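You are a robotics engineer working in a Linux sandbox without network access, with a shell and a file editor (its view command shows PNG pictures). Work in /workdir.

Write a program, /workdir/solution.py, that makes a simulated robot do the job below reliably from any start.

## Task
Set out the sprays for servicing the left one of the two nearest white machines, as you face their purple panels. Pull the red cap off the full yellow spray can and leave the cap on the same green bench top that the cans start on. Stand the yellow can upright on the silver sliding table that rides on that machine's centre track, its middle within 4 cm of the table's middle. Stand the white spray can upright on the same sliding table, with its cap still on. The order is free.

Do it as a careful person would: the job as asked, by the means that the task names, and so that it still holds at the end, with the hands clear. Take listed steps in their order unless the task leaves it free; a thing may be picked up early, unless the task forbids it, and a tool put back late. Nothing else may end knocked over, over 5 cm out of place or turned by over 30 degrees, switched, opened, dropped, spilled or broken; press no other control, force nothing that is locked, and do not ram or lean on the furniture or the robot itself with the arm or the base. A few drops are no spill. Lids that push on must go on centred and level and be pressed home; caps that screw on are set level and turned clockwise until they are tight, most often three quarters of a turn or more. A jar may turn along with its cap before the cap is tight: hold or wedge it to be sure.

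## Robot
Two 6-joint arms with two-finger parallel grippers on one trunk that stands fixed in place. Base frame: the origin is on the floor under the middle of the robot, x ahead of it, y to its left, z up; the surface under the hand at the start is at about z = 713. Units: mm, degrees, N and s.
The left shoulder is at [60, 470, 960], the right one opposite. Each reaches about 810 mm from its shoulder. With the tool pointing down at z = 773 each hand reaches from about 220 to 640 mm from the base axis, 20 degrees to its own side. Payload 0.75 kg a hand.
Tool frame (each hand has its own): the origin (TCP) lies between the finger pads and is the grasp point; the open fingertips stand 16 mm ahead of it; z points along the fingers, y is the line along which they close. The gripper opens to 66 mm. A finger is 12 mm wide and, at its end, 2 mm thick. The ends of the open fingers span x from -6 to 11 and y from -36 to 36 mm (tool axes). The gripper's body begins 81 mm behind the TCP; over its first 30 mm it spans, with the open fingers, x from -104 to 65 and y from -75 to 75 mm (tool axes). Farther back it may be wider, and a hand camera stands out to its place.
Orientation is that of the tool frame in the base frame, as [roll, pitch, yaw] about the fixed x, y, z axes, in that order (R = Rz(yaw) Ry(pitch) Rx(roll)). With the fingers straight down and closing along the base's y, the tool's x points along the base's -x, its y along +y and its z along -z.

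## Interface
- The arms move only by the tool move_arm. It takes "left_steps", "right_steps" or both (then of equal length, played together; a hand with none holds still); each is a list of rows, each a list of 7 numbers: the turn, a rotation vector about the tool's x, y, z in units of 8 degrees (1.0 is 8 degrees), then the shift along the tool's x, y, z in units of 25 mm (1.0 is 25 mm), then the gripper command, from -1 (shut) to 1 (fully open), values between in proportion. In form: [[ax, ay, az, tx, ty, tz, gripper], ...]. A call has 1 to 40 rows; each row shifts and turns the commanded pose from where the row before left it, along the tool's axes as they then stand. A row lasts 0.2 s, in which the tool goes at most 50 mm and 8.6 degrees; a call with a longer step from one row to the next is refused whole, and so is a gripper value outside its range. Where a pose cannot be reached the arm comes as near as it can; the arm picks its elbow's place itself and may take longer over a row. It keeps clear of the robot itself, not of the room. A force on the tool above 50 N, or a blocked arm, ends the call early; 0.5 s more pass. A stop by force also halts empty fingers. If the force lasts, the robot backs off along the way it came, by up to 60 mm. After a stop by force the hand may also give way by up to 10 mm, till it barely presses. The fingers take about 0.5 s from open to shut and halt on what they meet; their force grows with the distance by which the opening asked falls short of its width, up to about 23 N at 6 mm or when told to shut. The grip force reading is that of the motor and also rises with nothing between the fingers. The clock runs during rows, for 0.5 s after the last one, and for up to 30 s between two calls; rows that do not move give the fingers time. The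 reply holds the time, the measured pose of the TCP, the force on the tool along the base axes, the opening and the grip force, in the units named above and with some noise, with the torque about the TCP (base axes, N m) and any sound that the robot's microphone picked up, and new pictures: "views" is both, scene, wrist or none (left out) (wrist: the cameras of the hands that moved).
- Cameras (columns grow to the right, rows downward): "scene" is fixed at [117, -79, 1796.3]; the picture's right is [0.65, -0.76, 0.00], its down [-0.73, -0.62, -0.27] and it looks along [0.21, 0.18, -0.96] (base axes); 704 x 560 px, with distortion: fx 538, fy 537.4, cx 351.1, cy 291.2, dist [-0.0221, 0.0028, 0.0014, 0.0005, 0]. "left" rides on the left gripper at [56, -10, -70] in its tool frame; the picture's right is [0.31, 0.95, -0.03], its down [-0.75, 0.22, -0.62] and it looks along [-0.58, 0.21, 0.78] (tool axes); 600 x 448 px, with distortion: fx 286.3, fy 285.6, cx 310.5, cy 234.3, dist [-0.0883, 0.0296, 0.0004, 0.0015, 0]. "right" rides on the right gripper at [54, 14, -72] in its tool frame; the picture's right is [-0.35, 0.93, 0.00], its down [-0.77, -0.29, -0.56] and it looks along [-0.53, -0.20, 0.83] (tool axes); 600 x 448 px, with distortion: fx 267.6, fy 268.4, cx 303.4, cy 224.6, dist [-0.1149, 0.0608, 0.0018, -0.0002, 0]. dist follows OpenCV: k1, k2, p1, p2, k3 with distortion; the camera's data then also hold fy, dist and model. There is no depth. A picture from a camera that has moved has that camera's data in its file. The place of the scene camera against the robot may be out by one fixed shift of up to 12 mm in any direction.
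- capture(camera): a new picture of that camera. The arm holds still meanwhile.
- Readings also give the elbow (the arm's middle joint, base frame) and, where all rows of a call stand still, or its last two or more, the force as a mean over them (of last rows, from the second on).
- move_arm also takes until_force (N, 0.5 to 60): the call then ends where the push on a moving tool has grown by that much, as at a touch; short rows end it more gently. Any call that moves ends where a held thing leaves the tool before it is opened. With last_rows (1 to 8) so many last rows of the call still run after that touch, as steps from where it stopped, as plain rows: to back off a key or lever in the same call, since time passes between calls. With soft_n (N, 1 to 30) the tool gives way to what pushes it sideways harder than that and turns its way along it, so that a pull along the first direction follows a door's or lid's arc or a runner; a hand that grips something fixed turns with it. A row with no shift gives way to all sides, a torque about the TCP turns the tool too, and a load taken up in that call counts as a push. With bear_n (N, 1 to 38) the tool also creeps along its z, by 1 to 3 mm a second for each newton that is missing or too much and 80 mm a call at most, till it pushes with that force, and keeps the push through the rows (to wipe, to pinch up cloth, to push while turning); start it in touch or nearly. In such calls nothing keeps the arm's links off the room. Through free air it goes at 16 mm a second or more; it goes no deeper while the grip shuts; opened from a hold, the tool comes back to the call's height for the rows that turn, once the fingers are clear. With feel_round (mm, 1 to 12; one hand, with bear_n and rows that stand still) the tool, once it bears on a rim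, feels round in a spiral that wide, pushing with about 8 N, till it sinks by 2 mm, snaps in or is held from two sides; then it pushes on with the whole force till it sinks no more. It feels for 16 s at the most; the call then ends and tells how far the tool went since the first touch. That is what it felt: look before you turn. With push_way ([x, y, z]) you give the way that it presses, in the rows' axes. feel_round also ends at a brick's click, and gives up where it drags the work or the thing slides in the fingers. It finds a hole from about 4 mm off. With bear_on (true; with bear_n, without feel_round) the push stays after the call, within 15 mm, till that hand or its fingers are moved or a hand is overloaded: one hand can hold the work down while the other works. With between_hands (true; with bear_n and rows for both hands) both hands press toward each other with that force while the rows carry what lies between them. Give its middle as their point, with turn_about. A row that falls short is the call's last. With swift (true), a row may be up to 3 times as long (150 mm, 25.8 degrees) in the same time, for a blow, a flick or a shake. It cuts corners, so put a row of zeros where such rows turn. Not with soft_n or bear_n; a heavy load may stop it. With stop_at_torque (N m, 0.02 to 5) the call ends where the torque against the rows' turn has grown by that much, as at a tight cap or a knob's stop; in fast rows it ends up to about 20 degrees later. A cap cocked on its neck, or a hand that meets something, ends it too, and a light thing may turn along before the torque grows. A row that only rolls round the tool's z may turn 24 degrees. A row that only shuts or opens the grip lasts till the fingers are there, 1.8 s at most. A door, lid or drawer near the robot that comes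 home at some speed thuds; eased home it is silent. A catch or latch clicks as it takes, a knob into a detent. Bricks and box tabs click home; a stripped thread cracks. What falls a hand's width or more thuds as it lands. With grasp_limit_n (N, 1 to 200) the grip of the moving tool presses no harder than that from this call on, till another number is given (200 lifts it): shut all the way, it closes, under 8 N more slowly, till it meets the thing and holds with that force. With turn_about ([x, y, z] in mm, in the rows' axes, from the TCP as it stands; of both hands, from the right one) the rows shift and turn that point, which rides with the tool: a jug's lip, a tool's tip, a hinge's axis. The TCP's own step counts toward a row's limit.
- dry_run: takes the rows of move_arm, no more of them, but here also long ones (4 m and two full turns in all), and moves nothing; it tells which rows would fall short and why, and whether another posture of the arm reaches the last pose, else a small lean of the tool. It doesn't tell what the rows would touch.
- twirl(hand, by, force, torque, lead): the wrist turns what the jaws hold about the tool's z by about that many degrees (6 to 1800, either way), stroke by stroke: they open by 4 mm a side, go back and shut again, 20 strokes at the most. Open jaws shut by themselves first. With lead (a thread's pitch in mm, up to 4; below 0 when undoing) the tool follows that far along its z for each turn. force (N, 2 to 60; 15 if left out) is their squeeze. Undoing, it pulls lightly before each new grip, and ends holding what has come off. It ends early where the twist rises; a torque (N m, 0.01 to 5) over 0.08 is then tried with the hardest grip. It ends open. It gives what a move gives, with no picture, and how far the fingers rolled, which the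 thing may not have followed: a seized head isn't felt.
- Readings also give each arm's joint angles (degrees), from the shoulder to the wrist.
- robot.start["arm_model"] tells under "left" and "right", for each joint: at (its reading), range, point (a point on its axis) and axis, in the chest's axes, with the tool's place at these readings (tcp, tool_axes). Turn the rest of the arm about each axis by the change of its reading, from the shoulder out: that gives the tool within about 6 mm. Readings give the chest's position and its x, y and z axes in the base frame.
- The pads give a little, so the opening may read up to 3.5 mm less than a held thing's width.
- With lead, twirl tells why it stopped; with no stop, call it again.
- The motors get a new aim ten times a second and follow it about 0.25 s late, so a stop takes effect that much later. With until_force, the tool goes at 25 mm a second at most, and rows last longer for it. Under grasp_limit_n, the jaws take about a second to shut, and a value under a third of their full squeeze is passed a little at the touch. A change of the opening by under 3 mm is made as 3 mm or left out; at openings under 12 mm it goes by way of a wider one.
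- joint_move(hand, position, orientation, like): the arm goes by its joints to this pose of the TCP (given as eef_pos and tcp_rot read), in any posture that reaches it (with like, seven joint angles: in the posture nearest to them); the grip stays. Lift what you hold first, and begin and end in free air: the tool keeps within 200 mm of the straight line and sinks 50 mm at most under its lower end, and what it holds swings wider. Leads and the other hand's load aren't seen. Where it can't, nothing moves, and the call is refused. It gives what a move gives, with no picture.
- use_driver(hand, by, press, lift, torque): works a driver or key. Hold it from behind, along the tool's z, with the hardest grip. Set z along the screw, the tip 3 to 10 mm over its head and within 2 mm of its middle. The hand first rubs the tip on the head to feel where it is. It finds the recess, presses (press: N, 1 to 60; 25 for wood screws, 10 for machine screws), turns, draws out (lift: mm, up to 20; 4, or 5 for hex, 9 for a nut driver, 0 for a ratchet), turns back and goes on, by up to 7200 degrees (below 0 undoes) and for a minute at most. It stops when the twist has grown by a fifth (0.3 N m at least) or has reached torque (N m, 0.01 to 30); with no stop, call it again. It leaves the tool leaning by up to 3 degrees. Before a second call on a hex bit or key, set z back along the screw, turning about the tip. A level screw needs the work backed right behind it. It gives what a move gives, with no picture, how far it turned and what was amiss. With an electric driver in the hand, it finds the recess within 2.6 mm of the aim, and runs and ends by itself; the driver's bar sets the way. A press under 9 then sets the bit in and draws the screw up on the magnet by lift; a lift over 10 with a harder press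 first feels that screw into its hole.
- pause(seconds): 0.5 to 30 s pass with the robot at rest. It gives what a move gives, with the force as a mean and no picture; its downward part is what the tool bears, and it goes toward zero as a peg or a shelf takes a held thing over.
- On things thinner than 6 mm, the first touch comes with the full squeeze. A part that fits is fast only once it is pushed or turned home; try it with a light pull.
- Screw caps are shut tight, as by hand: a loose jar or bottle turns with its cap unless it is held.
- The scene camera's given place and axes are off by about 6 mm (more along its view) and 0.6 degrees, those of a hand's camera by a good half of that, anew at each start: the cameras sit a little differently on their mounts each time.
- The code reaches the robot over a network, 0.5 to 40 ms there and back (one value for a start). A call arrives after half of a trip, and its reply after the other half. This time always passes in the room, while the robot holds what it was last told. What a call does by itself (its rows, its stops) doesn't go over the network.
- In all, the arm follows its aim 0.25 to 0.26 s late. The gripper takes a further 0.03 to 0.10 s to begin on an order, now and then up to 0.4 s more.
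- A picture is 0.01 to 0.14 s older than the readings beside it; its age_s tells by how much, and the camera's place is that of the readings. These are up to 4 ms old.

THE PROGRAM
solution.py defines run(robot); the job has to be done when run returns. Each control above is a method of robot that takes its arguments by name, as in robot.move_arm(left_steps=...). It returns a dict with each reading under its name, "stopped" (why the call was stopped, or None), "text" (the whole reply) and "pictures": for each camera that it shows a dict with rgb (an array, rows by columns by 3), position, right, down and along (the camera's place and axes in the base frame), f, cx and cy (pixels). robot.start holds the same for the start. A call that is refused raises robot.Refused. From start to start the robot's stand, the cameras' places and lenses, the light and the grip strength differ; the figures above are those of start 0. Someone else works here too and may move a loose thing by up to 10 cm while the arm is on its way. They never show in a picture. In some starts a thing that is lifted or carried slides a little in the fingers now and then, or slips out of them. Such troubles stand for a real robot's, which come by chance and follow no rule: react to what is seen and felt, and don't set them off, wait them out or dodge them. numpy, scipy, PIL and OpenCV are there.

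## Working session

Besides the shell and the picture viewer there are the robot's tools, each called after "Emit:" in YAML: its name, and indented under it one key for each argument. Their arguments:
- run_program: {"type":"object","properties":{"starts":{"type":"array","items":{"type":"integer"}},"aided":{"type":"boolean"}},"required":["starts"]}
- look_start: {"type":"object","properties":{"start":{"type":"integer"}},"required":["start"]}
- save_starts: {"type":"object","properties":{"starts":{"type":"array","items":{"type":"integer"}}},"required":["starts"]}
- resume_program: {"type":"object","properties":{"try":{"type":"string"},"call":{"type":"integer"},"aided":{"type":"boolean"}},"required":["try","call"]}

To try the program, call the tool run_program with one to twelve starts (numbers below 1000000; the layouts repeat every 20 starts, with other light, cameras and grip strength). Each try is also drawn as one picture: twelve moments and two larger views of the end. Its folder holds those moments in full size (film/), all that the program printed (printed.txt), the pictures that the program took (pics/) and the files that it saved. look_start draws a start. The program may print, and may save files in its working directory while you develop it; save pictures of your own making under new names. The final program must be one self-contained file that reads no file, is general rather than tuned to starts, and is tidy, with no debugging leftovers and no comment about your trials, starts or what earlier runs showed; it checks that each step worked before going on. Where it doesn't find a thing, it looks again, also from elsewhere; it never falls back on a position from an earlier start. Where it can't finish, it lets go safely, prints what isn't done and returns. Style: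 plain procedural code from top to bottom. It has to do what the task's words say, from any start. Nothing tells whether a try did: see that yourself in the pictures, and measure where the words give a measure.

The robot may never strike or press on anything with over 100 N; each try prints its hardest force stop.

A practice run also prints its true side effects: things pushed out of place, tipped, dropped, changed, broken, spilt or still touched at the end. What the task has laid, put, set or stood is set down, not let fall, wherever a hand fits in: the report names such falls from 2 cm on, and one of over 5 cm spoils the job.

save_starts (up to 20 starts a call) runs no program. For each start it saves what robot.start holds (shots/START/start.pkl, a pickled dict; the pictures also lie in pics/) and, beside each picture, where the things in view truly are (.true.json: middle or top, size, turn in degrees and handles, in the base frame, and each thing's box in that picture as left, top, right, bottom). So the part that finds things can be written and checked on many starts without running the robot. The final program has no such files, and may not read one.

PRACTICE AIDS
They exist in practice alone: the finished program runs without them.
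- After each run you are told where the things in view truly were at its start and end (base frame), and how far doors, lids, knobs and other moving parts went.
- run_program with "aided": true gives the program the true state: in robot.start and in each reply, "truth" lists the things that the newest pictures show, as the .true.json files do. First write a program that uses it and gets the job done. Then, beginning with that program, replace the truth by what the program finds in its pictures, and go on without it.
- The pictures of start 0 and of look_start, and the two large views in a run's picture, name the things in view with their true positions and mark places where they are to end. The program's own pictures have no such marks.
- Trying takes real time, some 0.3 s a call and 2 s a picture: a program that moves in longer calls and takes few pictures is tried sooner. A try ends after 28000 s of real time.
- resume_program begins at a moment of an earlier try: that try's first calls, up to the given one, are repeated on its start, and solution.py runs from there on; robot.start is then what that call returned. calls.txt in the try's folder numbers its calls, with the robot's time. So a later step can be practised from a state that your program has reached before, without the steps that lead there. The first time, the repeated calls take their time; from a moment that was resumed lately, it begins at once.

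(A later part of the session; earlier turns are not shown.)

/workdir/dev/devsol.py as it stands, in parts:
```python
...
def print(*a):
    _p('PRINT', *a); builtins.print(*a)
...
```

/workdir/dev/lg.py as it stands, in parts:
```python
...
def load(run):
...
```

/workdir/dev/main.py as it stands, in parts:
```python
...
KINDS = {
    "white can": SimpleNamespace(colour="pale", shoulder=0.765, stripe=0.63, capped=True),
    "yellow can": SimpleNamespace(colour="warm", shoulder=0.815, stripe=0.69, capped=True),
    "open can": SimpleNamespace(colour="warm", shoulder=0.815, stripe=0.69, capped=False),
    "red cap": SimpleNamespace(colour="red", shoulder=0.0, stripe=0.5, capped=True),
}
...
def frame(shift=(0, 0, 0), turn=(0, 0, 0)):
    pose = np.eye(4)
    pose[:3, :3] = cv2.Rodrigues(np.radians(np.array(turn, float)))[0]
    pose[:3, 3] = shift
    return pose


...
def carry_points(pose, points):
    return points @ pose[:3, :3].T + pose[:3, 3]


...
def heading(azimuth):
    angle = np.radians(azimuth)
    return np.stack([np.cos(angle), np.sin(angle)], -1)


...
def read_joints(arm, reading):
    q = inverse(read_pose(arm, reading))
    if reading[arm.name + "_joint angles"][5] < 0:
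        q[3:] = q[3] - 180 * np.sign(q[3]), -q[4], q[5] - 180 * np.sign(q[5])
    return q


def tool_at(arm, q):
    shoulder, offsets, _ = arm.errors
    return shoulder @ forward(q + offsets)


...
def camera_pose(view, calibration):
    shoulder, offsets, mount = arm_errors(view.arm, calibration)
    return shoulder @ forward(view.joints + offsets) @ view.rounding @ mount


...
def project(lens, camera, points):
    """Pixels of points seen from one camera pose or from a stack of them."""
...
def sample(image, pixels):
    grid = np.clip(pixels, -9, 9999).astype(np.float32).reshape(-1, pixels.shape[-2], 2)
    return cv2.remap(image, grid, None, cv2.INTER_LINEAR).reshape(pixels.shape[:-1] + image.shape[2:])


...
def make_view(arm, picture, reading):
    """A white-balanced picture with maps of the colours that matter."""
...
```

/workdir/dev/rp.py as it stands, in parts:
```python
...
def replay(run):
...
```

```bash
cd /workdir/dev && python - <<'E'
import pickle,numpy as np,glob,re,collections
C=collections.Counter()
for d in sorted(glob.glob('/workdir/runs/01[034]_*')):
    L=pickle.load(open(d+'/log.pkl','rb'))
    for i,(n,k,o) in enumerate(L):
        for l in o['text'].split('\n'):
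            if not re.match(r'(t|left_[a-z_ ]+|right_[a-z_ ]+|chest \w+):',l):
                key=re.sub(r'[-\d.]+','N',l)[:200]
                if C[key]<2: print(d[-11:],i,n,l[:400])
                C[key]+=1
E
grep -l dry_run *.py
```

```text
/010_start1 3 move_arm right joints allow a turn about the tool's z of: [170.0, -170.0]
/010_start1 4 move_arm left joints allow a turn about the tool's z of: [50.0, -290.0]
/010_start1 5 capture taken
/010_start1 6 move_arm left joints allow a turn about the tool's z of: [60.0, -280.0]
/010_start1 7 capture taken
/010_start1 63 move_arm right joints allow a turn about the tool's z of: [130.0, -210.0]
/010_start1 115 move_arm heard: pop
/010_start2 113 move_arm stopped in row 3 (right hand): the held thing left the tool; the commanded pose is now the measured one
/010_start3 136 move_arm heard: pop
/010_start3 162 move_arm stops so far: 1
/010_start3 162 move_arm stopped in row 8 (left hand): the arm was blocked; the commanded pose is now the measured one
/010_start9 107 move_arm stopped in row 4 (right hand): the held thing left the tool; the commanded pose is now the measured one
014_start10 128 move_arm right hand out of reach, approached as far as the arm can: row 33 (row 33: joint 6 at its end (1 is at the shoulder); short by 10.0 mm and 0.0 degrees)
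014_start10 131 move_arm right hand out of reach, approached as far as the arm can: row 1 (row 1: joint 6 at its end (1 is at the shoulder); short by 7.0 mm and 0.0 degrees)
014_start10 134 move_arm heard: thud
014_start11 134 move_arm heard: thud
e1.py
```

```bash
cd /workdir/dev && cat lg.py | head -30; python lg.py 014_start10 127 137; python lg.py 014_start11 125 137; grep -h plan_cap ../runs/014_start1[01]/out.txt
```

```text
import os,sys,pickle;os.environ.setdefault('DEVOUT','/dev/null')
import main as M, numpy as np
np.set_printoptions(precision=1,suppress=True,linewidth=200)
def load(run):
    L=pickle.load(open(f'/workdir/runs/{run}/log.pkl','rb'))
    class R: start=L[0][2]
    job=M.begin(R()); out=[]
    for i,(n,k,o) in enumerate(L):
        if n=='joint_move':
            arm=getattr(job,k['hand']); arm.aim=M.read_pose(arm,{arm.name+'_eef_pos':k['position'],arm.name+'_tcp_rot':k['orientation']})
        if n=='move_arm':
            for arm in (job.left,job.right):
                rows=k.get(arm.name+'_steps')
                if not rows: continue
                for r in rows: arm.aim=arm.aim@M.frame(np.array(r[3:6])*25,np.array(r[:3])*8)
                out.append((i,arm.name,M.inverse(arm.aim),M.read_joints(arm,o),arm.aim[:3,3]-M.read_pose(arm,o)[:3,3],np.array(o[arm.name+'_wrist_force']),o))
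                if o['stopped']: arm.aim=M.read_pose(arm,o)
    return L,out
if __name__=='__main__':
    L,out=load(sys.argv[1]); a,b=map(int,sys.argv[2:4])
    for i,n,qc,q,d,F,o in out:
        if a<=i<=b: print(i,n[0],qc[1:5],(qc-q),'d',d,'F',F,[l for l in o['text'].split('\n') if not l.startswith(('left','right','chest','t:'))] or '')
127 r [ -4.3 131.3  62.1  37.1] [-0.   0.9  0.1 -0.2 -0.   0.3] d [-0.6 -0.9 -6.9] F [1.  2.2 5.7] 
128 r [ 34.9 150.7 117.1  46.8] [ -0.6  10.8  -2.2   7.3   3.6 348.5] d [ -1.3  -1.9 -36.2] F [-6.2 -2.   9.9] 
130 r [ 36.3 150.3 117.9  47.3] [ -0.7  11.1  -2.2   7.1   3.8 348.3] d [ -2.3  -2.2 -37.5] F [-5.4 -1.5  9.6] 
131 r [ 37.7 149.8 118.6  47.8] [ -0.7  12.5  -2.4   8.8   4.3 346.6] d [ -2.2  -2.6 -42.3] F [-7.9 -0.9  6.4] 
132 r [ 39.1 149.4 119.3  48.2] [ -0.7  13.2  -2.7   9.2   4.7 345.9] d [ -2.1  -2.5 -44.9] F [-6.6 -1.4  8.8] 
133 r [ 25.4 152.  109.9  43.5] [ -0.6  11.2  -0.   12.7   2.8 -18. ] d [ -3.4  -3.4 -38.5] F [  5.5   0.  -11.2] 
134 r [ 25.4 152.  109.9  43.5] [ -0.4  11.2   0.1  13.    2.8 -17.9] d [ -3.8  -2.7 -38.6] F [ 8.   2.  -9.2] ['heard: thud']
135 r [ 25.4 152.  109.9  43.5] [ -0.6  11.3   0.   13.3   2.8 -18.6] d [ -2.8  -3.1 -38.9] F [  4.7  -1.  -12.3] 
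136 r [ 41.8 147.9 122.4  49.1] [ -0.5  14.5  -3.1   9.7   5.5 345.2] d [ -4.   -2.5 -50.8] F [-6.1 -1.7  9.1] 
137 r [ 40.5 148.3 122.   48.8] [ -0.7  13.3  -2.5  10.5   5.5 344.4] d [ -0.3  -3.2 -45.3] F [-6.4 -0.5 -7.2] 
125 r [ -4.4 123.8  53.   31.2] [ 0.2 -2.  -0.7  0.4 -0.   0.1] d [ 1.4  3.7 19.8] F [  0.8   2.7 -10.4] 
126 r [ 29.8 150.9 110.2  43.2] [ -0.1   9.   -1.6   7.9   3.2 349.6] d [  0.2   2.3 -28. ] F [-7.1 -0.6  7.7] 
128 r [ 31.2 150.6 111.2  43.6] [ -0.    9.2  -1.6   8.1   3.3 349.2] d [ -0.9   2.2 -29.3] F [-6.3 -1.   8.3] 
129 r [ 32.6 150.2 112.1  44. ] [ -0.   10.6  -1.9   9.    3.7 347.9] d [ -1.1   2.4 -34. ] F [-6.6 -0.2  9.5] 
130 r [ 34.  149.8 112.9  44.4] [ -0.   10.8  -1.5  10.    4.  346.3] d [ -3.1   1.9 -34.8] F [-6.3 -1.  10.1] 
131 r [ 35.3 149.4 113.7  44.8] [ -0.   12.1  -1.9  10.9   4.4 345.1] d [ -3.2   2.  -39.4] F [-6.9 -0.9  9.5] 
132 r [ 36.7 149.  114.4  45.2] [ -0.1  12.7  -1.5  12.5   4.8 343.5] d [ -4.9   0.9 -41.8] F [-6.5 -0.9  7.6] 
133 r [ 23.  150.4 101.8  40.6] [ -0.    9.8  -0.   14.4   1.7 -18.1] d [  0.6   2.  -32.5] F [  3.7   0.3 -11.7] 
134 r [ 23.  150.4 101.8  40.6] [  0.    9.8  -0.   14.7   1.6 -18.4] d [  1.    2.2 -32.7] F [  4.9   1.1 -11.6] ['heard: thud']
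135 r [ 23.  150.4 101.8  40.6] [ -0.1  10.1   0.1  15.1   1.9 -18.7] d [  0.5   2.3 -33.1] F [ 0.2  0.7 -7.6] 
136 r [ 36.6 148.4 114.1  45. ] [  0.   12.   -1.8  11.8   4.6 344.7] d [ -2.4   2.  -39.7] F [-7.1 -2.   9.9] 
137 r [ 35.4 148.7 113.5  44.7] [  0.2  10.8  -1.6  10.8   4.1 346.2] d [ -2.2   2.4 -35.5] F [ 1.9  1.2 -2.6] 
106 plan_cap  -> ({level=220.00 depth=25.26 azimuth=90.00 pitch=44 part=cap lift_at=[-257.  -177.1]} {xy=[-262.2 -307.1] foot=0.00 azimuth=80 exit_pitch=44})  [0.1s]
105 plan_cap  -> ({level=231.19 depth=28.24 azimuth=90.00 pitch=44 part=cap lift_at=[-266.8 -175.6]} {xy=[-263.1 -345.6] foot=0.00 azimuth=85 exit_pitch=44})  [0.1s]
```

```bash
cd /workdir/dev && grep -E 'TRUE.*lubr| dev ' ../runs/014_start12/out.txt | tail -14 | sed -E 's/ +/ /g'; python - <<'E'
import pickle,numpy as np,cv2
L=pickle.load(open('/workdir/runs/014_start12/log.pkl','rb'))
ims=[(i,o['pictures']['left']['rgb']) for i,(n,k,o) in enumerate(L) if n=='dev' and 'left' in o['pictures']]
print([i for i,_ in ims], [(i,L[i][2]['t'],L[i][2]['left_grip_force']) for i in range(146,156)])
ims=[cv2.resize(m,(400,299)) for _,m in ims]
cv2.imwrite('/workdir/v/a.png',np.vstack([np.hstack([ims[0],ims[2],ims[3]]),np.hstack([ims[4],ims[6],ims[7]])])[...,::-1])
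E
```

```text
152 TRUE devlook lubricant can [-278.5 -87.4 329. ] fwd/left/up [-14.8 0.7 -51.1] tilt 1 gap 49.0
154 TRUE set_down lubricant can [ 0.1 -4. 322. ] fwd/left/up [-10.4 1.9 -51.8] tilt 3 gap 49.0
155 dev 39.85 -0.77 (-16.60 8.30 -4.20)
156 dev 35.13 -0.76 (-10.40 4.60 -0.20)
157 dev 30.74 -0.71 (-8.10 4.70 -0.70)
158 dev 23.80 -0.83 (-18.40 8.90 -3.40)
159 dev 18.38 -0.84 (-21.80 9.50 -5.00)
160 dev 16.96 -0.56 (-17.40 7.40 -1.00)
161 dev 17.03 -0.40 (-19.90 9.80 0.80)
162 dev 16.94 -0.06 (-18.10 8.70 2.80)
163 dev 16.79 0.16 (-13.90 6.50 6.30)
164 dev 16.70 0.57 (-16.60 7.70 6.70)
165 dev 16.87 0.83 (-15.10 5.20 8.00)
166 dev 16.86 1.17 (-15.40 5.40 9.60)Traceback (most recent call last):
  File "<stdin>", line 4, in <module>
KeyError: 't'
```

```bash
cd /workdir/dev && grep -E 'TRUE.*lubr' ../runs/014_start12/out.txt | sed -E 's/ +/ /g'; python - <<'E'
import pickle,numpy as np,cv2
L=pickle.load(open('/workdir/runs/014_start12/log.pkl','rb'))
ims=[(i,o['pictures']['left']['rgb']) for i,(n,k,o) in enumerate(L) if n=='dev' and 'left' in o['pictures']]
print([i for i,_ in ims], [(i,L[i][2].get('t'),L[i][2].get('left_grip_force')) for i in range(146,156)])
ims=[cv2.resize(m,(400,299)) for _,m in ims]
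cv2.imwrite('/workdir/v/a.png',np.vstack([np.hstack([ims[0],ims[2],ims[3]]),np.hstack([ims[4],ims[6],ims[7]])])[...,::-1])
E
```

```text
104 TRUE close_on lubricant can [-278.2 -164.4 110. ] fwd/left/up [-17.3 0.3 -29.7] tilt 0 gap 48.3
120 TRUE close_on lubricant can [-278.2 -164.4 110. ] fwd/left/up [-20.9 -0. -96.2] tilt 0 gap 47.0
150 TRUE devlook lubricant can [-281.5 -87.5 115. ] fwd/left/up [-15.2 -0.3 -49.7] tilt 1 gap 49.0
152 TRUE devlook lubricant can [-278.5 -87.4 329. ] fwd/left/up [-14.8 0.7 -51.1] tilt 1 gap 49.0
154 TRUE set_down lubricant can [ 0.1 -4. 322. ] fwd/left/up [-10.4 1.9 -51.8] tilt 3 gap 49.0
[36, 38, 40, 42, 104, 150, 152, 154] [(146, 215.7, 32.2), (147, 217.8, 32.5), (148, 224.1, 32.8), (149, 226.8, 33.5), (150, None, None), (151, 231.3, 32.8), (152, None, None), (153, 237.3, 33.0), (154, None, None), (155, 238.0, 33.0)]
```

View /workdir/v/a.png

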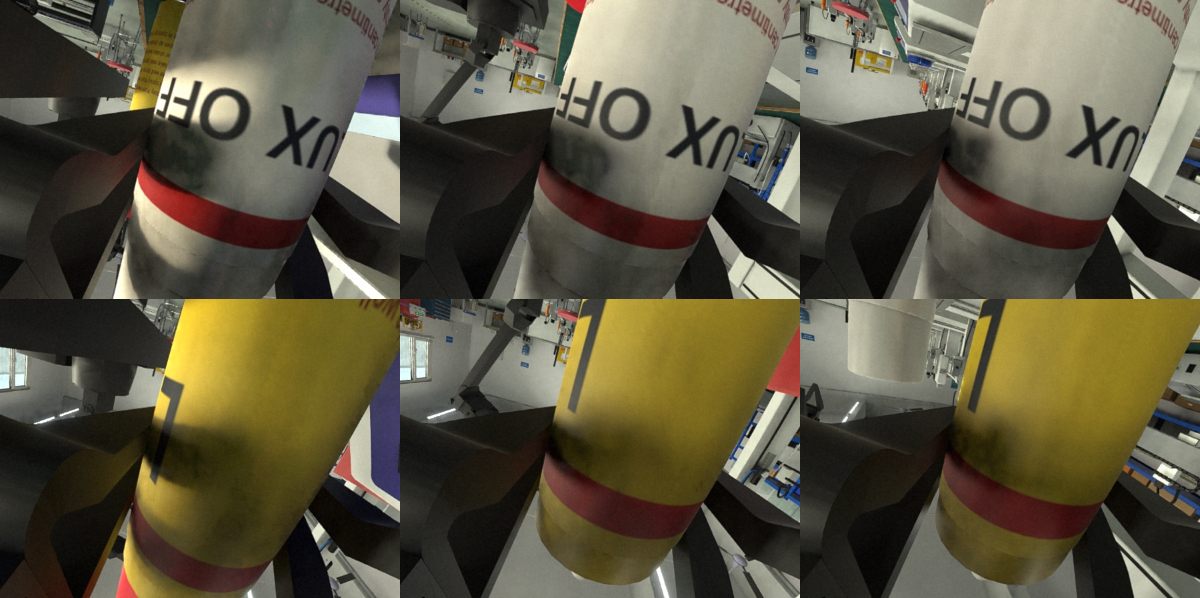

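```bash
cd /workdir/dev && cat > mv.py <<'E'
# things that moved while no hand held anything
import pickle,numpy as np,glob,sys
for d in sorted(glob.glob(f'/workdir/runs/{sys.argv[1]}_*')):
    try: L=pickle.load(open(d+'/log.pkl','rb'))
    except Exception: continue
    last={}; held=-9
    for i,(n,k,o) in enumerate(L):
        if o.get('left_finger_gap',66)<64 or o.get('right_finger_gap',66)<64: held=i
        for t in o.get('truth',[]):
            if t['name'] not in('lubricant can','flux cleaner can'): continue
            c=np.array(t['centre'],float)
            if t['name'] in last and np.linalg.norm(c-last[t['name']][1])>4 and (held<last[t['name']][0] or (abs(c-last[t['name']][1])[2]<2 and held<i-1)): print(d[-11:],t['name'],last[t['name']][0],i,c-last[t['name']][1],t['tilt'])
            last[t['name']]=i,c
E
python mv.py '01[0-4]'; python mv.py '00[6-9]'
```

```text
Traceback (most recent call last):
  File "/workdir/dev/mv.py", line 7, in <module>
    for i,(n,k,o) in enumerate(L):
          ^^^^^^^
ValueError: too many values to unpack (expected 3)
```

```bash
cd /workdir/dev && cp p1.py p1_v1.py && cp p2.py p2_v1.py && cat rp.py t13.py && python - <<'E'
import pickle
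L=pickle.load(open('/workdir/runs/014_start12/log.pkl','rb'))
print(L[0][2]['arm_model']['left']['range'],L[0][2]['arm_model']['right']['range'])
E
grep -h -E 'plan_can' ../runs/014_*/out.txt | sed -E 's/ +/ /g; s/part=body//; s/\.00//g' | cut -c1-160 | head -24
```

```text
# replay the pictures of a run through the current vision code
import os,sys,pickle;os.environ.setdefault('DEVOUT','/dev/null')
import main as M, numpy as np, ov, mont, tl
np.set_printoptions(precision=1,suppress=True,linewidth=200)
def replay(run):
    L=pickle.load(open(f'/workdir/runs/{run}/log.pkl','rb'))
    class R:
        start=L[0][2]
        def capture(s,camera): return s.cur
    r=R(); job=M.begin(r)
    for i,(n,k,o) in enumerate(L):
        if n=='capture' and k['camera']!='scene':
            r.cur=o; v=M.look(job,getattr(job,k['camera'])); v.truth=o.get('truth'); yield i,job,v
        elif 'left_eef_pos' in o: job.reading=o
def true_frame(run):
    t=tl.true(int(run.split('start')[1])); return np.linalg.inv(M.frame(t['o'],(0,0,np.degrees(t['yaw'])))),t
# planner over all layouts with a perfect kinematic robot and no vision
import os,sys;os.environ['DEVOUT']='/dev/null'
import main as M, tl, numpy as np, traceback
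from scipy.spatial.transform import Rotation as Ro
from types import SimpleNamespace as NS
def setup(i,err=0):
    t=tl.true(i)
    class R: start=tl.shot(i)
    job=M.begin(R())
    c=job.prior.copy(); c[0]=t['s']; c[2:5]=t['o']; c[5]=np.degrees(t['yaw'])
    if err: c[6:]=np.random.default_rng(err*100+i).normal(size=36).clip(-1.5,1.5)*M.SPREAD[6:]*0.7
    M.set_calibration(job,c,np.eye(42))
    F=M.robot_frame(c)
    for can,k in ((job.white,'W'),(job.yellow,'Y')):
        p=M.carry_points(F,np.array(t[k]['centre'],float)); z=t[k]['foot_top_z']
        can.shape=np.array([p[0],p[1],t[k]['size'][0]/2,(z[1]-z[0])*(1.045 if k=='Y' else 1.04)]); can.found=can.measured=True
    return job
if __name__=='__main__':
  for i in range(20):
    job=setup(i,int(sys.argv[1]))
    out=f"{i:2d} s{job.scale:.2f} W{job.white.shape.round()} Y{job.yellow.shape.round()} "
    try:
        g,d=M.plan_can(job,job.white,M.white_spots(job))
        out+=f"| W az{g.azimuth} p{g.pitch} -> {d.xy.round()} az{d.azimuth:.0f} e{d.exit_pitch} m{M.best_drop(job,job.left,job.white,g,d.xy,[job.yellow])[0]:.0f}"
        job.white.shape[:2]=d.xy; job.white.foot=d.foot
        g,d=M.plan_can(job,job.yellow,M.yellow_spots(job))
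        out+=f"| Y az{g.azimuth} p{g.pitch} -> {d.xy.round()} az{d.azimuth:.0f} e{d.exit_pitch} m{M.best_drop(job,job.left,job.yellow,g,d.xy,[job.white])[0]:.0f}"
        g,d=M.plan_cap(job)
        out+=f"| C az{g.azimuth} p{g.pitch} d{g.depth:.0f} -> {d.xy.round()} az{d.azimuth:.0f}"
    except M.Trouble as e: out+=str(e)
    print(out)
[[-175.0, 175.0], [-104.0, 70.0], [0.0, 0.0], [2.0, 178.0], [-175.0, 175.0], [-105.0, 126.0], [-175.0, 175.0]] [[-175.0, 175.0], [-104.0, 70.0], [0.0, 0.0], [2.0, 178.0], [-175.0, 175.0], [-105.0, 126.0], [-175.0, 175.0]]
15 plan_can -> ({level=111.29 depth=15 azimuth=-80 pitch=8  lift_at=[-265.4 53.5]} {xy=[ 55.5 118.2] foot=188.27 azimuth=-43.34 exit_pitch=0}) [1.0s]
82 plan_can -> ({level=137.52 depth=15 azimuth=-70 pitch=13  lift_at=[-259. 25.3]} {xy=[-0.4 0. ] foot=187.83 azimuth=-53.47 exit_pitch=5}) [0.5s]
15 plan_can -> ({level=118.78 depth=15 azimuth=-85 pitch=8  lift_at=[-270. -14.4]} {xy=[-57.1 -95.1] foot=188.72 azimuth=-59.97 exit_pitch=0}) [1.1s]
81 plan_can -> ({level=145.84 depth=15 azimuth=-90 pitch=13  lift_at=[-268.3 -16.3]} {xy=[-8.4 5.9] foot=188.41 azimuth=-61.12 exit_pitch=5}) [0.5s]
15 plan_can -> ({level=114.09 depth=15 azimuth=-80 pitch=23  lift_at=[-262. -3.3]} {xy=[ -59. -121.5] foot=191.95 azimuth=-67.06 exit_pitch=5}) [1.2s]
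81 plan_can -> ({level=140.62 depth=15 azimuth=-90 pitch=13  lift_at=[-280.5 -85.4]} {xy=[-0.6 0. ] foot=190.83 azimuth=-66.05 exit_pitch=13}) [0.4s]
15 plan_can -> ({level=129.57 depth=17.18 azimuth=-85 pitch=8  lift_at=[-302.9 -28. ]} {xy=[ 34.5 142.4] foot=219.32 azimuth=-30.17 exit_pitch=0}) [1.1s]
79 plan_can -> ({level=161.06 depth=17.92 azimuth=-90 pitch=13  lift_at=[-322.5 -178. ]} {xy=[-18.1 9.3] foot=219.06 azimuth=-17.87 exit_pitch=0}) [0.5s]
15 plan_can -> ({level=119.15 depth=15 azimuth=-20 pitch=8  lift_at=[-283.6 -22. ]} {xy=[ -0.6 136.4] foot=211.45 azimuth=1.60 exit_pitch=5}) [1.0s]
79 plan_can -> ({level=145.03 depth=15.42 azimuth=-90 pitch=13  lift_at=[-301.9 -74. ]} {xy=[-9.2 4.8] foot=211.30 azimuth=-18.85 exit_pitch=0}) [0.4s]
15 plan_can -> ({level=117.60 depth=15 azimuth=-80 pitch=13  lift_at=[-263.6 -4.9]} {xy=[ 55.9 119.2] foot=191.87 azimuth=-43.09 exit_pitch=0}) [1.1s]
81 plan_can -> ({level=144.81 depth=15.73 azimuth=-85 pitch=8  lift_at=[-268.2 -4.9]} {xy=[-8.6 5.5] foot=192.29 azimuth=-48.54 exit_pitch=8}) [0.4s]
15 plan_can -> ({level=109.17 depth=15 azimuth=-80 pitch=18  lift_at=[-263. -25.5]} {xy=[ -59.9 -123.6] foot=193.59 azimuth=-68.91 exit_pitch=5}) [1.3s]
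82 plan_can -> ({level=133.65 depth=15 azimuth=-90 pitch=13  lift_at=[-281.8 -71.9]} {xy=[-0.2 0. ] foot=193.79 azimuth=-67.92 exit_pitch=13}) [0.4s]
15 plan_can -> ({level=137.24 depth=18.84 azimuth=-90 pitch=13  lift_at=[-302.7 -10.3]} {xy=[ 50.7 140.1] foot=216.92 azimuth=-37.84 exit_pitch=0}) [1.1s]
78 plan_can -> ({level=171.28 depth=20.87 azimuth=-90 pitch=8  lift_at=[-307.1 -111.9]} {xy=[-16.9 11.7] foot=216.84 azimuth=-50.73 exit_pitch=0}) [0.5s]
15 plan_can -> ({level=123.89 depth=27 azimuth=-75 pitch=13  lift_at=[-288.4 -19.5]} {xy=[-32.6 132.6] foot=211.03 azimuth=-21.39 exit_pitch=0}) [0.9s]
86 plan_can -> ({level=153.37 depth=27 azimuth=-90 pitch=8  lift_at=[-299. -90.5]} {xy=[-20.2 5.7] foot=211.19 azimuth=-11.51 exit_pitch=0}) [0.3s]
15 plan_can -> ({level=108.27 depth=15 azimuth=-80 pitch=23  lift_at=[-265.1 -15.4]} {xy=[ -60.9 -125.3] foot=196.45 azimuth=-73.18 exit_pitch=5}) [1.2s]
82 plan_can -> ({level=131.55 depth=15 azimuth=-95 pitch=23  lift_at=[-271.3 -86.9]} {xy=[-0.4 0. ] foot=196.58 azimuth=-66.49 exit_pitch=23}) [0.4s]
15 plan_can -> ({level=125.83 depth=15 azimuth=-80 pitch=13  lift_at=[-264. -19.7]} {xy=[-60.8 -99.1] foot=193.74 azimuth=-63.38 exit_pitch=0}) [1.2s]
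80 plan_can -> ({level=155.10 depth=15 azimuth=-90 pitch=13  lift_at=[-281.8 -51.2]} {xy=[-8.4 6.3] foot=193.52 azimuth=-58.96 exit_pitch=13}) [0.5s]
15 plan_can -> ({level=102.48 depth=15 azimuth=-90 pitch=23  lift_at=[-257.3 -12.9]} {xy=[ -57.4 -119.2] foot=189.21 azimuth=-82.20 exit_pitch=23}) [1.2s]
80 plan_can -> ({level=124.15 depth=15 azimuth=-90 pitch=18  lift_at=[-279.1 -119.6]} {xy=[-0.5 0. ] foot=189.36 azimuth=-60.56 exit_pitch=18}) [0.4s]
```

```bash
cd /workdir/dev && cat > t21.py <<'E'
import rp,pickle,glob,re,numpy as np,sys,os
M=rp.M
out=pickle.load(open('H.pkl','rb')) if os.path.exists('H.pkl') else []
for d in sorted(glob.glob(f'/workdir/runs/{sys.argv[1]}_*')):
    run=d.split('/')[-1]
    for i,job,v in rp.replay(run): pass
    L=pickle.load(open(d+'/log.pkl','rb'))
    shapes={}
    for l in open(d+'/out.txt'):
        m=re.search(r'detect .*name=(\w+) can shape=\[(.*?)\]',l)
        if m: shapes[m[1]]=np.array(m[2].split(),float)
        m=re.match(r'(\d+) TRUE (\w+) (flux cleaner can|lubricant can) \[(.*?)\] fwd/left/up \[(.*?)\] tilt (\d+)',l)
        if m and 'left' in L[int(m[1])][2]['pictures']:
            i=int(m[1]); name='white' if 'flux' in m[3] else 'yellow'
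            r=[o for n,k,o in L[:i] if 'left_eef_pos' in o][-1]
            out.append(dict(run=run,tag=m[2],name=name+' can',shape=shapes[name],pic=L[i][2]['pictures']['left'],reading={k:v for k,v in r.items() if k!='pictures'},cal=job.calibration,arm=job.left,c=np.array(m[4].split(),float),h=np.array(m[5].split(),float)))
pickle.dump(out,open('H.pkl','wb')); print(len(out))
E
time python t21.py '01[34]'
cat > t22.py <<'E'
import rp,pickle,numpy as np
M=rp.M
from main import *
D=pickle.load(open('H.pkl','rb'))
def meas(d,W):
    arm=d['arm']; view=make_view(arm,d['pic'],d['reading']); cam=camera_pose(view,d['cal']); tool=tool_at(arm,view.joints)
    az=np.degrees(np.arctan2(tool[1,2],tool[0,2])); r,H=d['shape'][2:]
    G=np.array([(f,s,z) for f in np.arange(-45,10,1.5) for s in (-3,-1.5,0,1.5,3) for z in np.arange(-60,50,1.0)])
    F=frame(tool[:3,3],(0,0,az))
    ring=np.array([(*(r*heading(a)),z*W*H) for z in (-1.4,-0.7,0.7,1.4) for a in np.linspace(125,235,9)])
    px=project(arm.lens,cam,carry_points(F,G[:,None]+ring))
    sc=(sample(view.colours['red'],px)*np.repeat([-1,1,1,-1],9)).sum(1)/18
    ok=sc>sc.max()-0.02
    return G[ok].mean(0),sc.max()
for W in (0.02,0.025,0.03):
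  for name in ('white can','yellow can'):
    R=[]
    for d in D:
        if d['name']!=name: continue
        if d['tag']=='close_on': cz=d['c'][2]
        g,s=meas(d,W); H=d['shape'][3]
        R.append([g[0]-d['h'][0],g[1],g[2]-(d['h'][2]-cz+KINDS[name].stripe*H),s*100,d['tag']=='close_on'])
    R=np.array(R); print(W,name,R.mean(0),R.std(0),R.min(0),R.max(0),R[R[:,4]>0].mean(0),R[R[:,4]>0].std(0))
E
python t22.py
```

```text
104
0.02 white can [ 0.9  0.5  2.8 64.1  0.2] [ 2.4  1.   2.7 23.9  0.4] [-5.6 -2.6 -4.3  9.1  0. ] [ 4.8  2.2 10.5 88.1  1. ] [ 1.9  0.4  3.5 65.8  1. ] [ 1.6  0.9  2.5 24.2  0. ]
0.02 yellow can [ 3.   0.3 -4.3 41.5  0.2] [10.1  0.6 14.  19.4  0.4] [-12.9  -2.2 -54.    7.3   0. ] [32.7  1.8  9.  78.9  1. ] [ 5.3  0.2 -1.7 41.   1. ] [ 9.   0.5 11.5 17.5  0. ]
0.025 white can [ 3.8  1.2  6.3 64.   0.2] [ 2.9  1.8  3.6 23.9  0.4] [-2.9 -3.   0.5 10.4  0. ] [ 9.   3.  16.4 88.8  1. ] [ 4.7  1.   6.6 64.2  1. ] [ 2.1  1.9  3.7 24.1  0. ]
0.025 yellow can [ 5.8  0.8 -0.2 47.1  0.2] [ 9.6  1.  17.4 22.   0.4] [-12.2  -3.  -54.4   7.3   0. ] [34.2  3.  16.3 88.9  1. ] [ 7.6  0.8  1.3 44.8  1. ] [ 9.1  0.8 14.7 18.9  0. ]
0.03 white can [10.   1.4 13.5 58.9  0.2] [ 5.1  2.   6.  21.8  0.4] [-2.2 -3.   1.5 10.2  0. ] [20.4  3.  26.1 88.8  1. ] [11.9  1.2 15.  59.9  1. ] [ 3.6  2.2  5.7 23.   0. ]
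0.03 yellow can [ 9.8  1.4  6.1 46.9  0.2] [ 8.4  1.2 18.5 21.9  0.4] [ -1.6  -1.1 -48.7   7.1   0. ] [32.8  3.  26.5 88.9  1. ] [12.1  1.4  7.4 44.2  1. ] [ 9.   1.4 17.6 18.2  0. ]
real	0m47.222s
user	1m7.469s
sys	0m2.130s
```

```bash
cd /workdir/dev && cat > t22.py <<'E'
import rp,pickle,numpy as np
M=rp.M
from main import *
D=pickle.load(open('H.pkl','rb'))
def meas(d,W):
    arm=d['arm']; tool=tool_at(arm,read_joints(arm,d['reading'])); cam=tool@arm.errors[2]
    im=cv2.GaussianBlur(d['pic']['rgb'].astype(np.float32),(0,0),2)+4
    red=np.log(im[...,0]/im[...,1])
    az=np.degrees(np.arctan2(tool[1,2],tool[0,2])); r,H=d['shape'][2:]
    G=np.array([(f,0,z) for f in np.arange(-45,10,1.0) for z in np.arange(-60,50,1.0)])
    F=frame(tool[:3,3],(0,0,az))
    ring=np.array([(*(r*heading(a)),z*W*H) for z in (-1.4,-0.6,0.6,1.4) for a in np.linspace(125,235,11)])
    px=project(arm.lens,cam,carry_points(F,G[:,None]+ring))
    v=sample(red,px).reshape(len(G),4,-1)
    sc=np.clip(np.minimum(v[:,1]-v[:,0],v[:,2]-v[:,3]),0,None)**0.5
    sc=sc.mean(1)**2
    return G[sc.argmax()],sc.max()
if __name__=='__main__':
 for W in (0.018,0.02,0.022):
  for name in ('white can','yellow can'):
    R=[]
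    for d in D:
        if d['name']!=name: continue
        if d['tag']=='close_on': cz=d['c'][2]
        g,s=meas(d,W); H=d['shape'][3]
        R.append([g[0]-d['h'][0],g[2]-(d['h'][2]-cz+KINDS[name].stripe*H),s*100,d['tag']=='close_on'])
    R=np.array(R); print(W,name,R.mean(0),R.std(0),R.min(0),R.max(0),R[R[:,3]>0].mean(0),R[R[:,3]>0].std(0))
E
python t22.py
```

```text
0.018 white can [-0.  -0.5 32.5  0.2] [ 5.5  4.  16.4  0.4] [ -6.1 -24.1   1.1   0. ] [31.2  2.4 67.8  1. ] [-0.1  0.7 35.2  1. ] [ 1.4  1.1 18.8  0. ]
0.018 yellow can [ 1.5 -6.6 10.4  0.2] [10.8 16.5  6.6  0.4] [-12.  -63.3   0.9   0. ] [33.8 29.6 32.   1. ] [ 5.2 -1.7 10.1  1. ] [11.9 12.   5.1  0. ]
0.02 white can [-0.2  0.5 36.6  0.2] [ 3.2  2.2 18.3  0.4] [ -5.1 -11.4   1.5   0. ] [19.4  3.2 77.7  1. ] [ 0.2  1.1 39.   1. ] [ 1.1  0.8 20.8  0. ]
0.02 yellow can [ 3.  -4.2 14.1  0.2] [ 9.9 20.1  9.2  0.4] [ -7.6 -63.3   1.1   0. ] [33.8 36.6 42.4  1. ] [ 4.4 -3.4 13.9  1. ] [ 9.4 17.8  7.5  0. ]
0.022 white can [-0.   0.5 37.5  0.2] [ 2.7  5.1 18.6  0.4] [ -5.1 -34.7   1.6   0. ] [15.1  5.6 77.7  1. ] [ 0.6  1.6 39.3  1. ] [ 1.3  1.4 20.7  0. ]
0.022 yellow can [ 3.2 -4.7 16.8  0.2] [ 8.9 20.6 10.5  0.4] [ -7.6 -64.3   1.2   0. ] [34.8 35.6 45.9  1. ] [ 4.1 -3.7 16.1  1. ] [ 8.2 19.4  8.8  0. ]
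```

```bash
cd /workdir/dev && python - <<'E'
from t22 import *
S=sorted([(meas(d,0.022)[1],i) for i,d in enumerate(D)])
ims=[];seen=set()
for s,i in S:
    d=D[i]
    if (d['run'],d['name']) in seen: continue
    seen.add((d['run'],d['name']))
    m=cv2.resize(d['pic']['rgb'],(300,224)); cv2.putText(m,f"{d['run'][-7:]} {d['tag']} {s:.2f}",(2,215),0,0.45,(0,255,0)); ims.append(m)
cv2.imwrite('/workdir/v/a.png',np.vstack([np.hstack(ims[i:i+4]) for i in (0,4,8)])[...,::-1])
E
```

```text
(no output)
```

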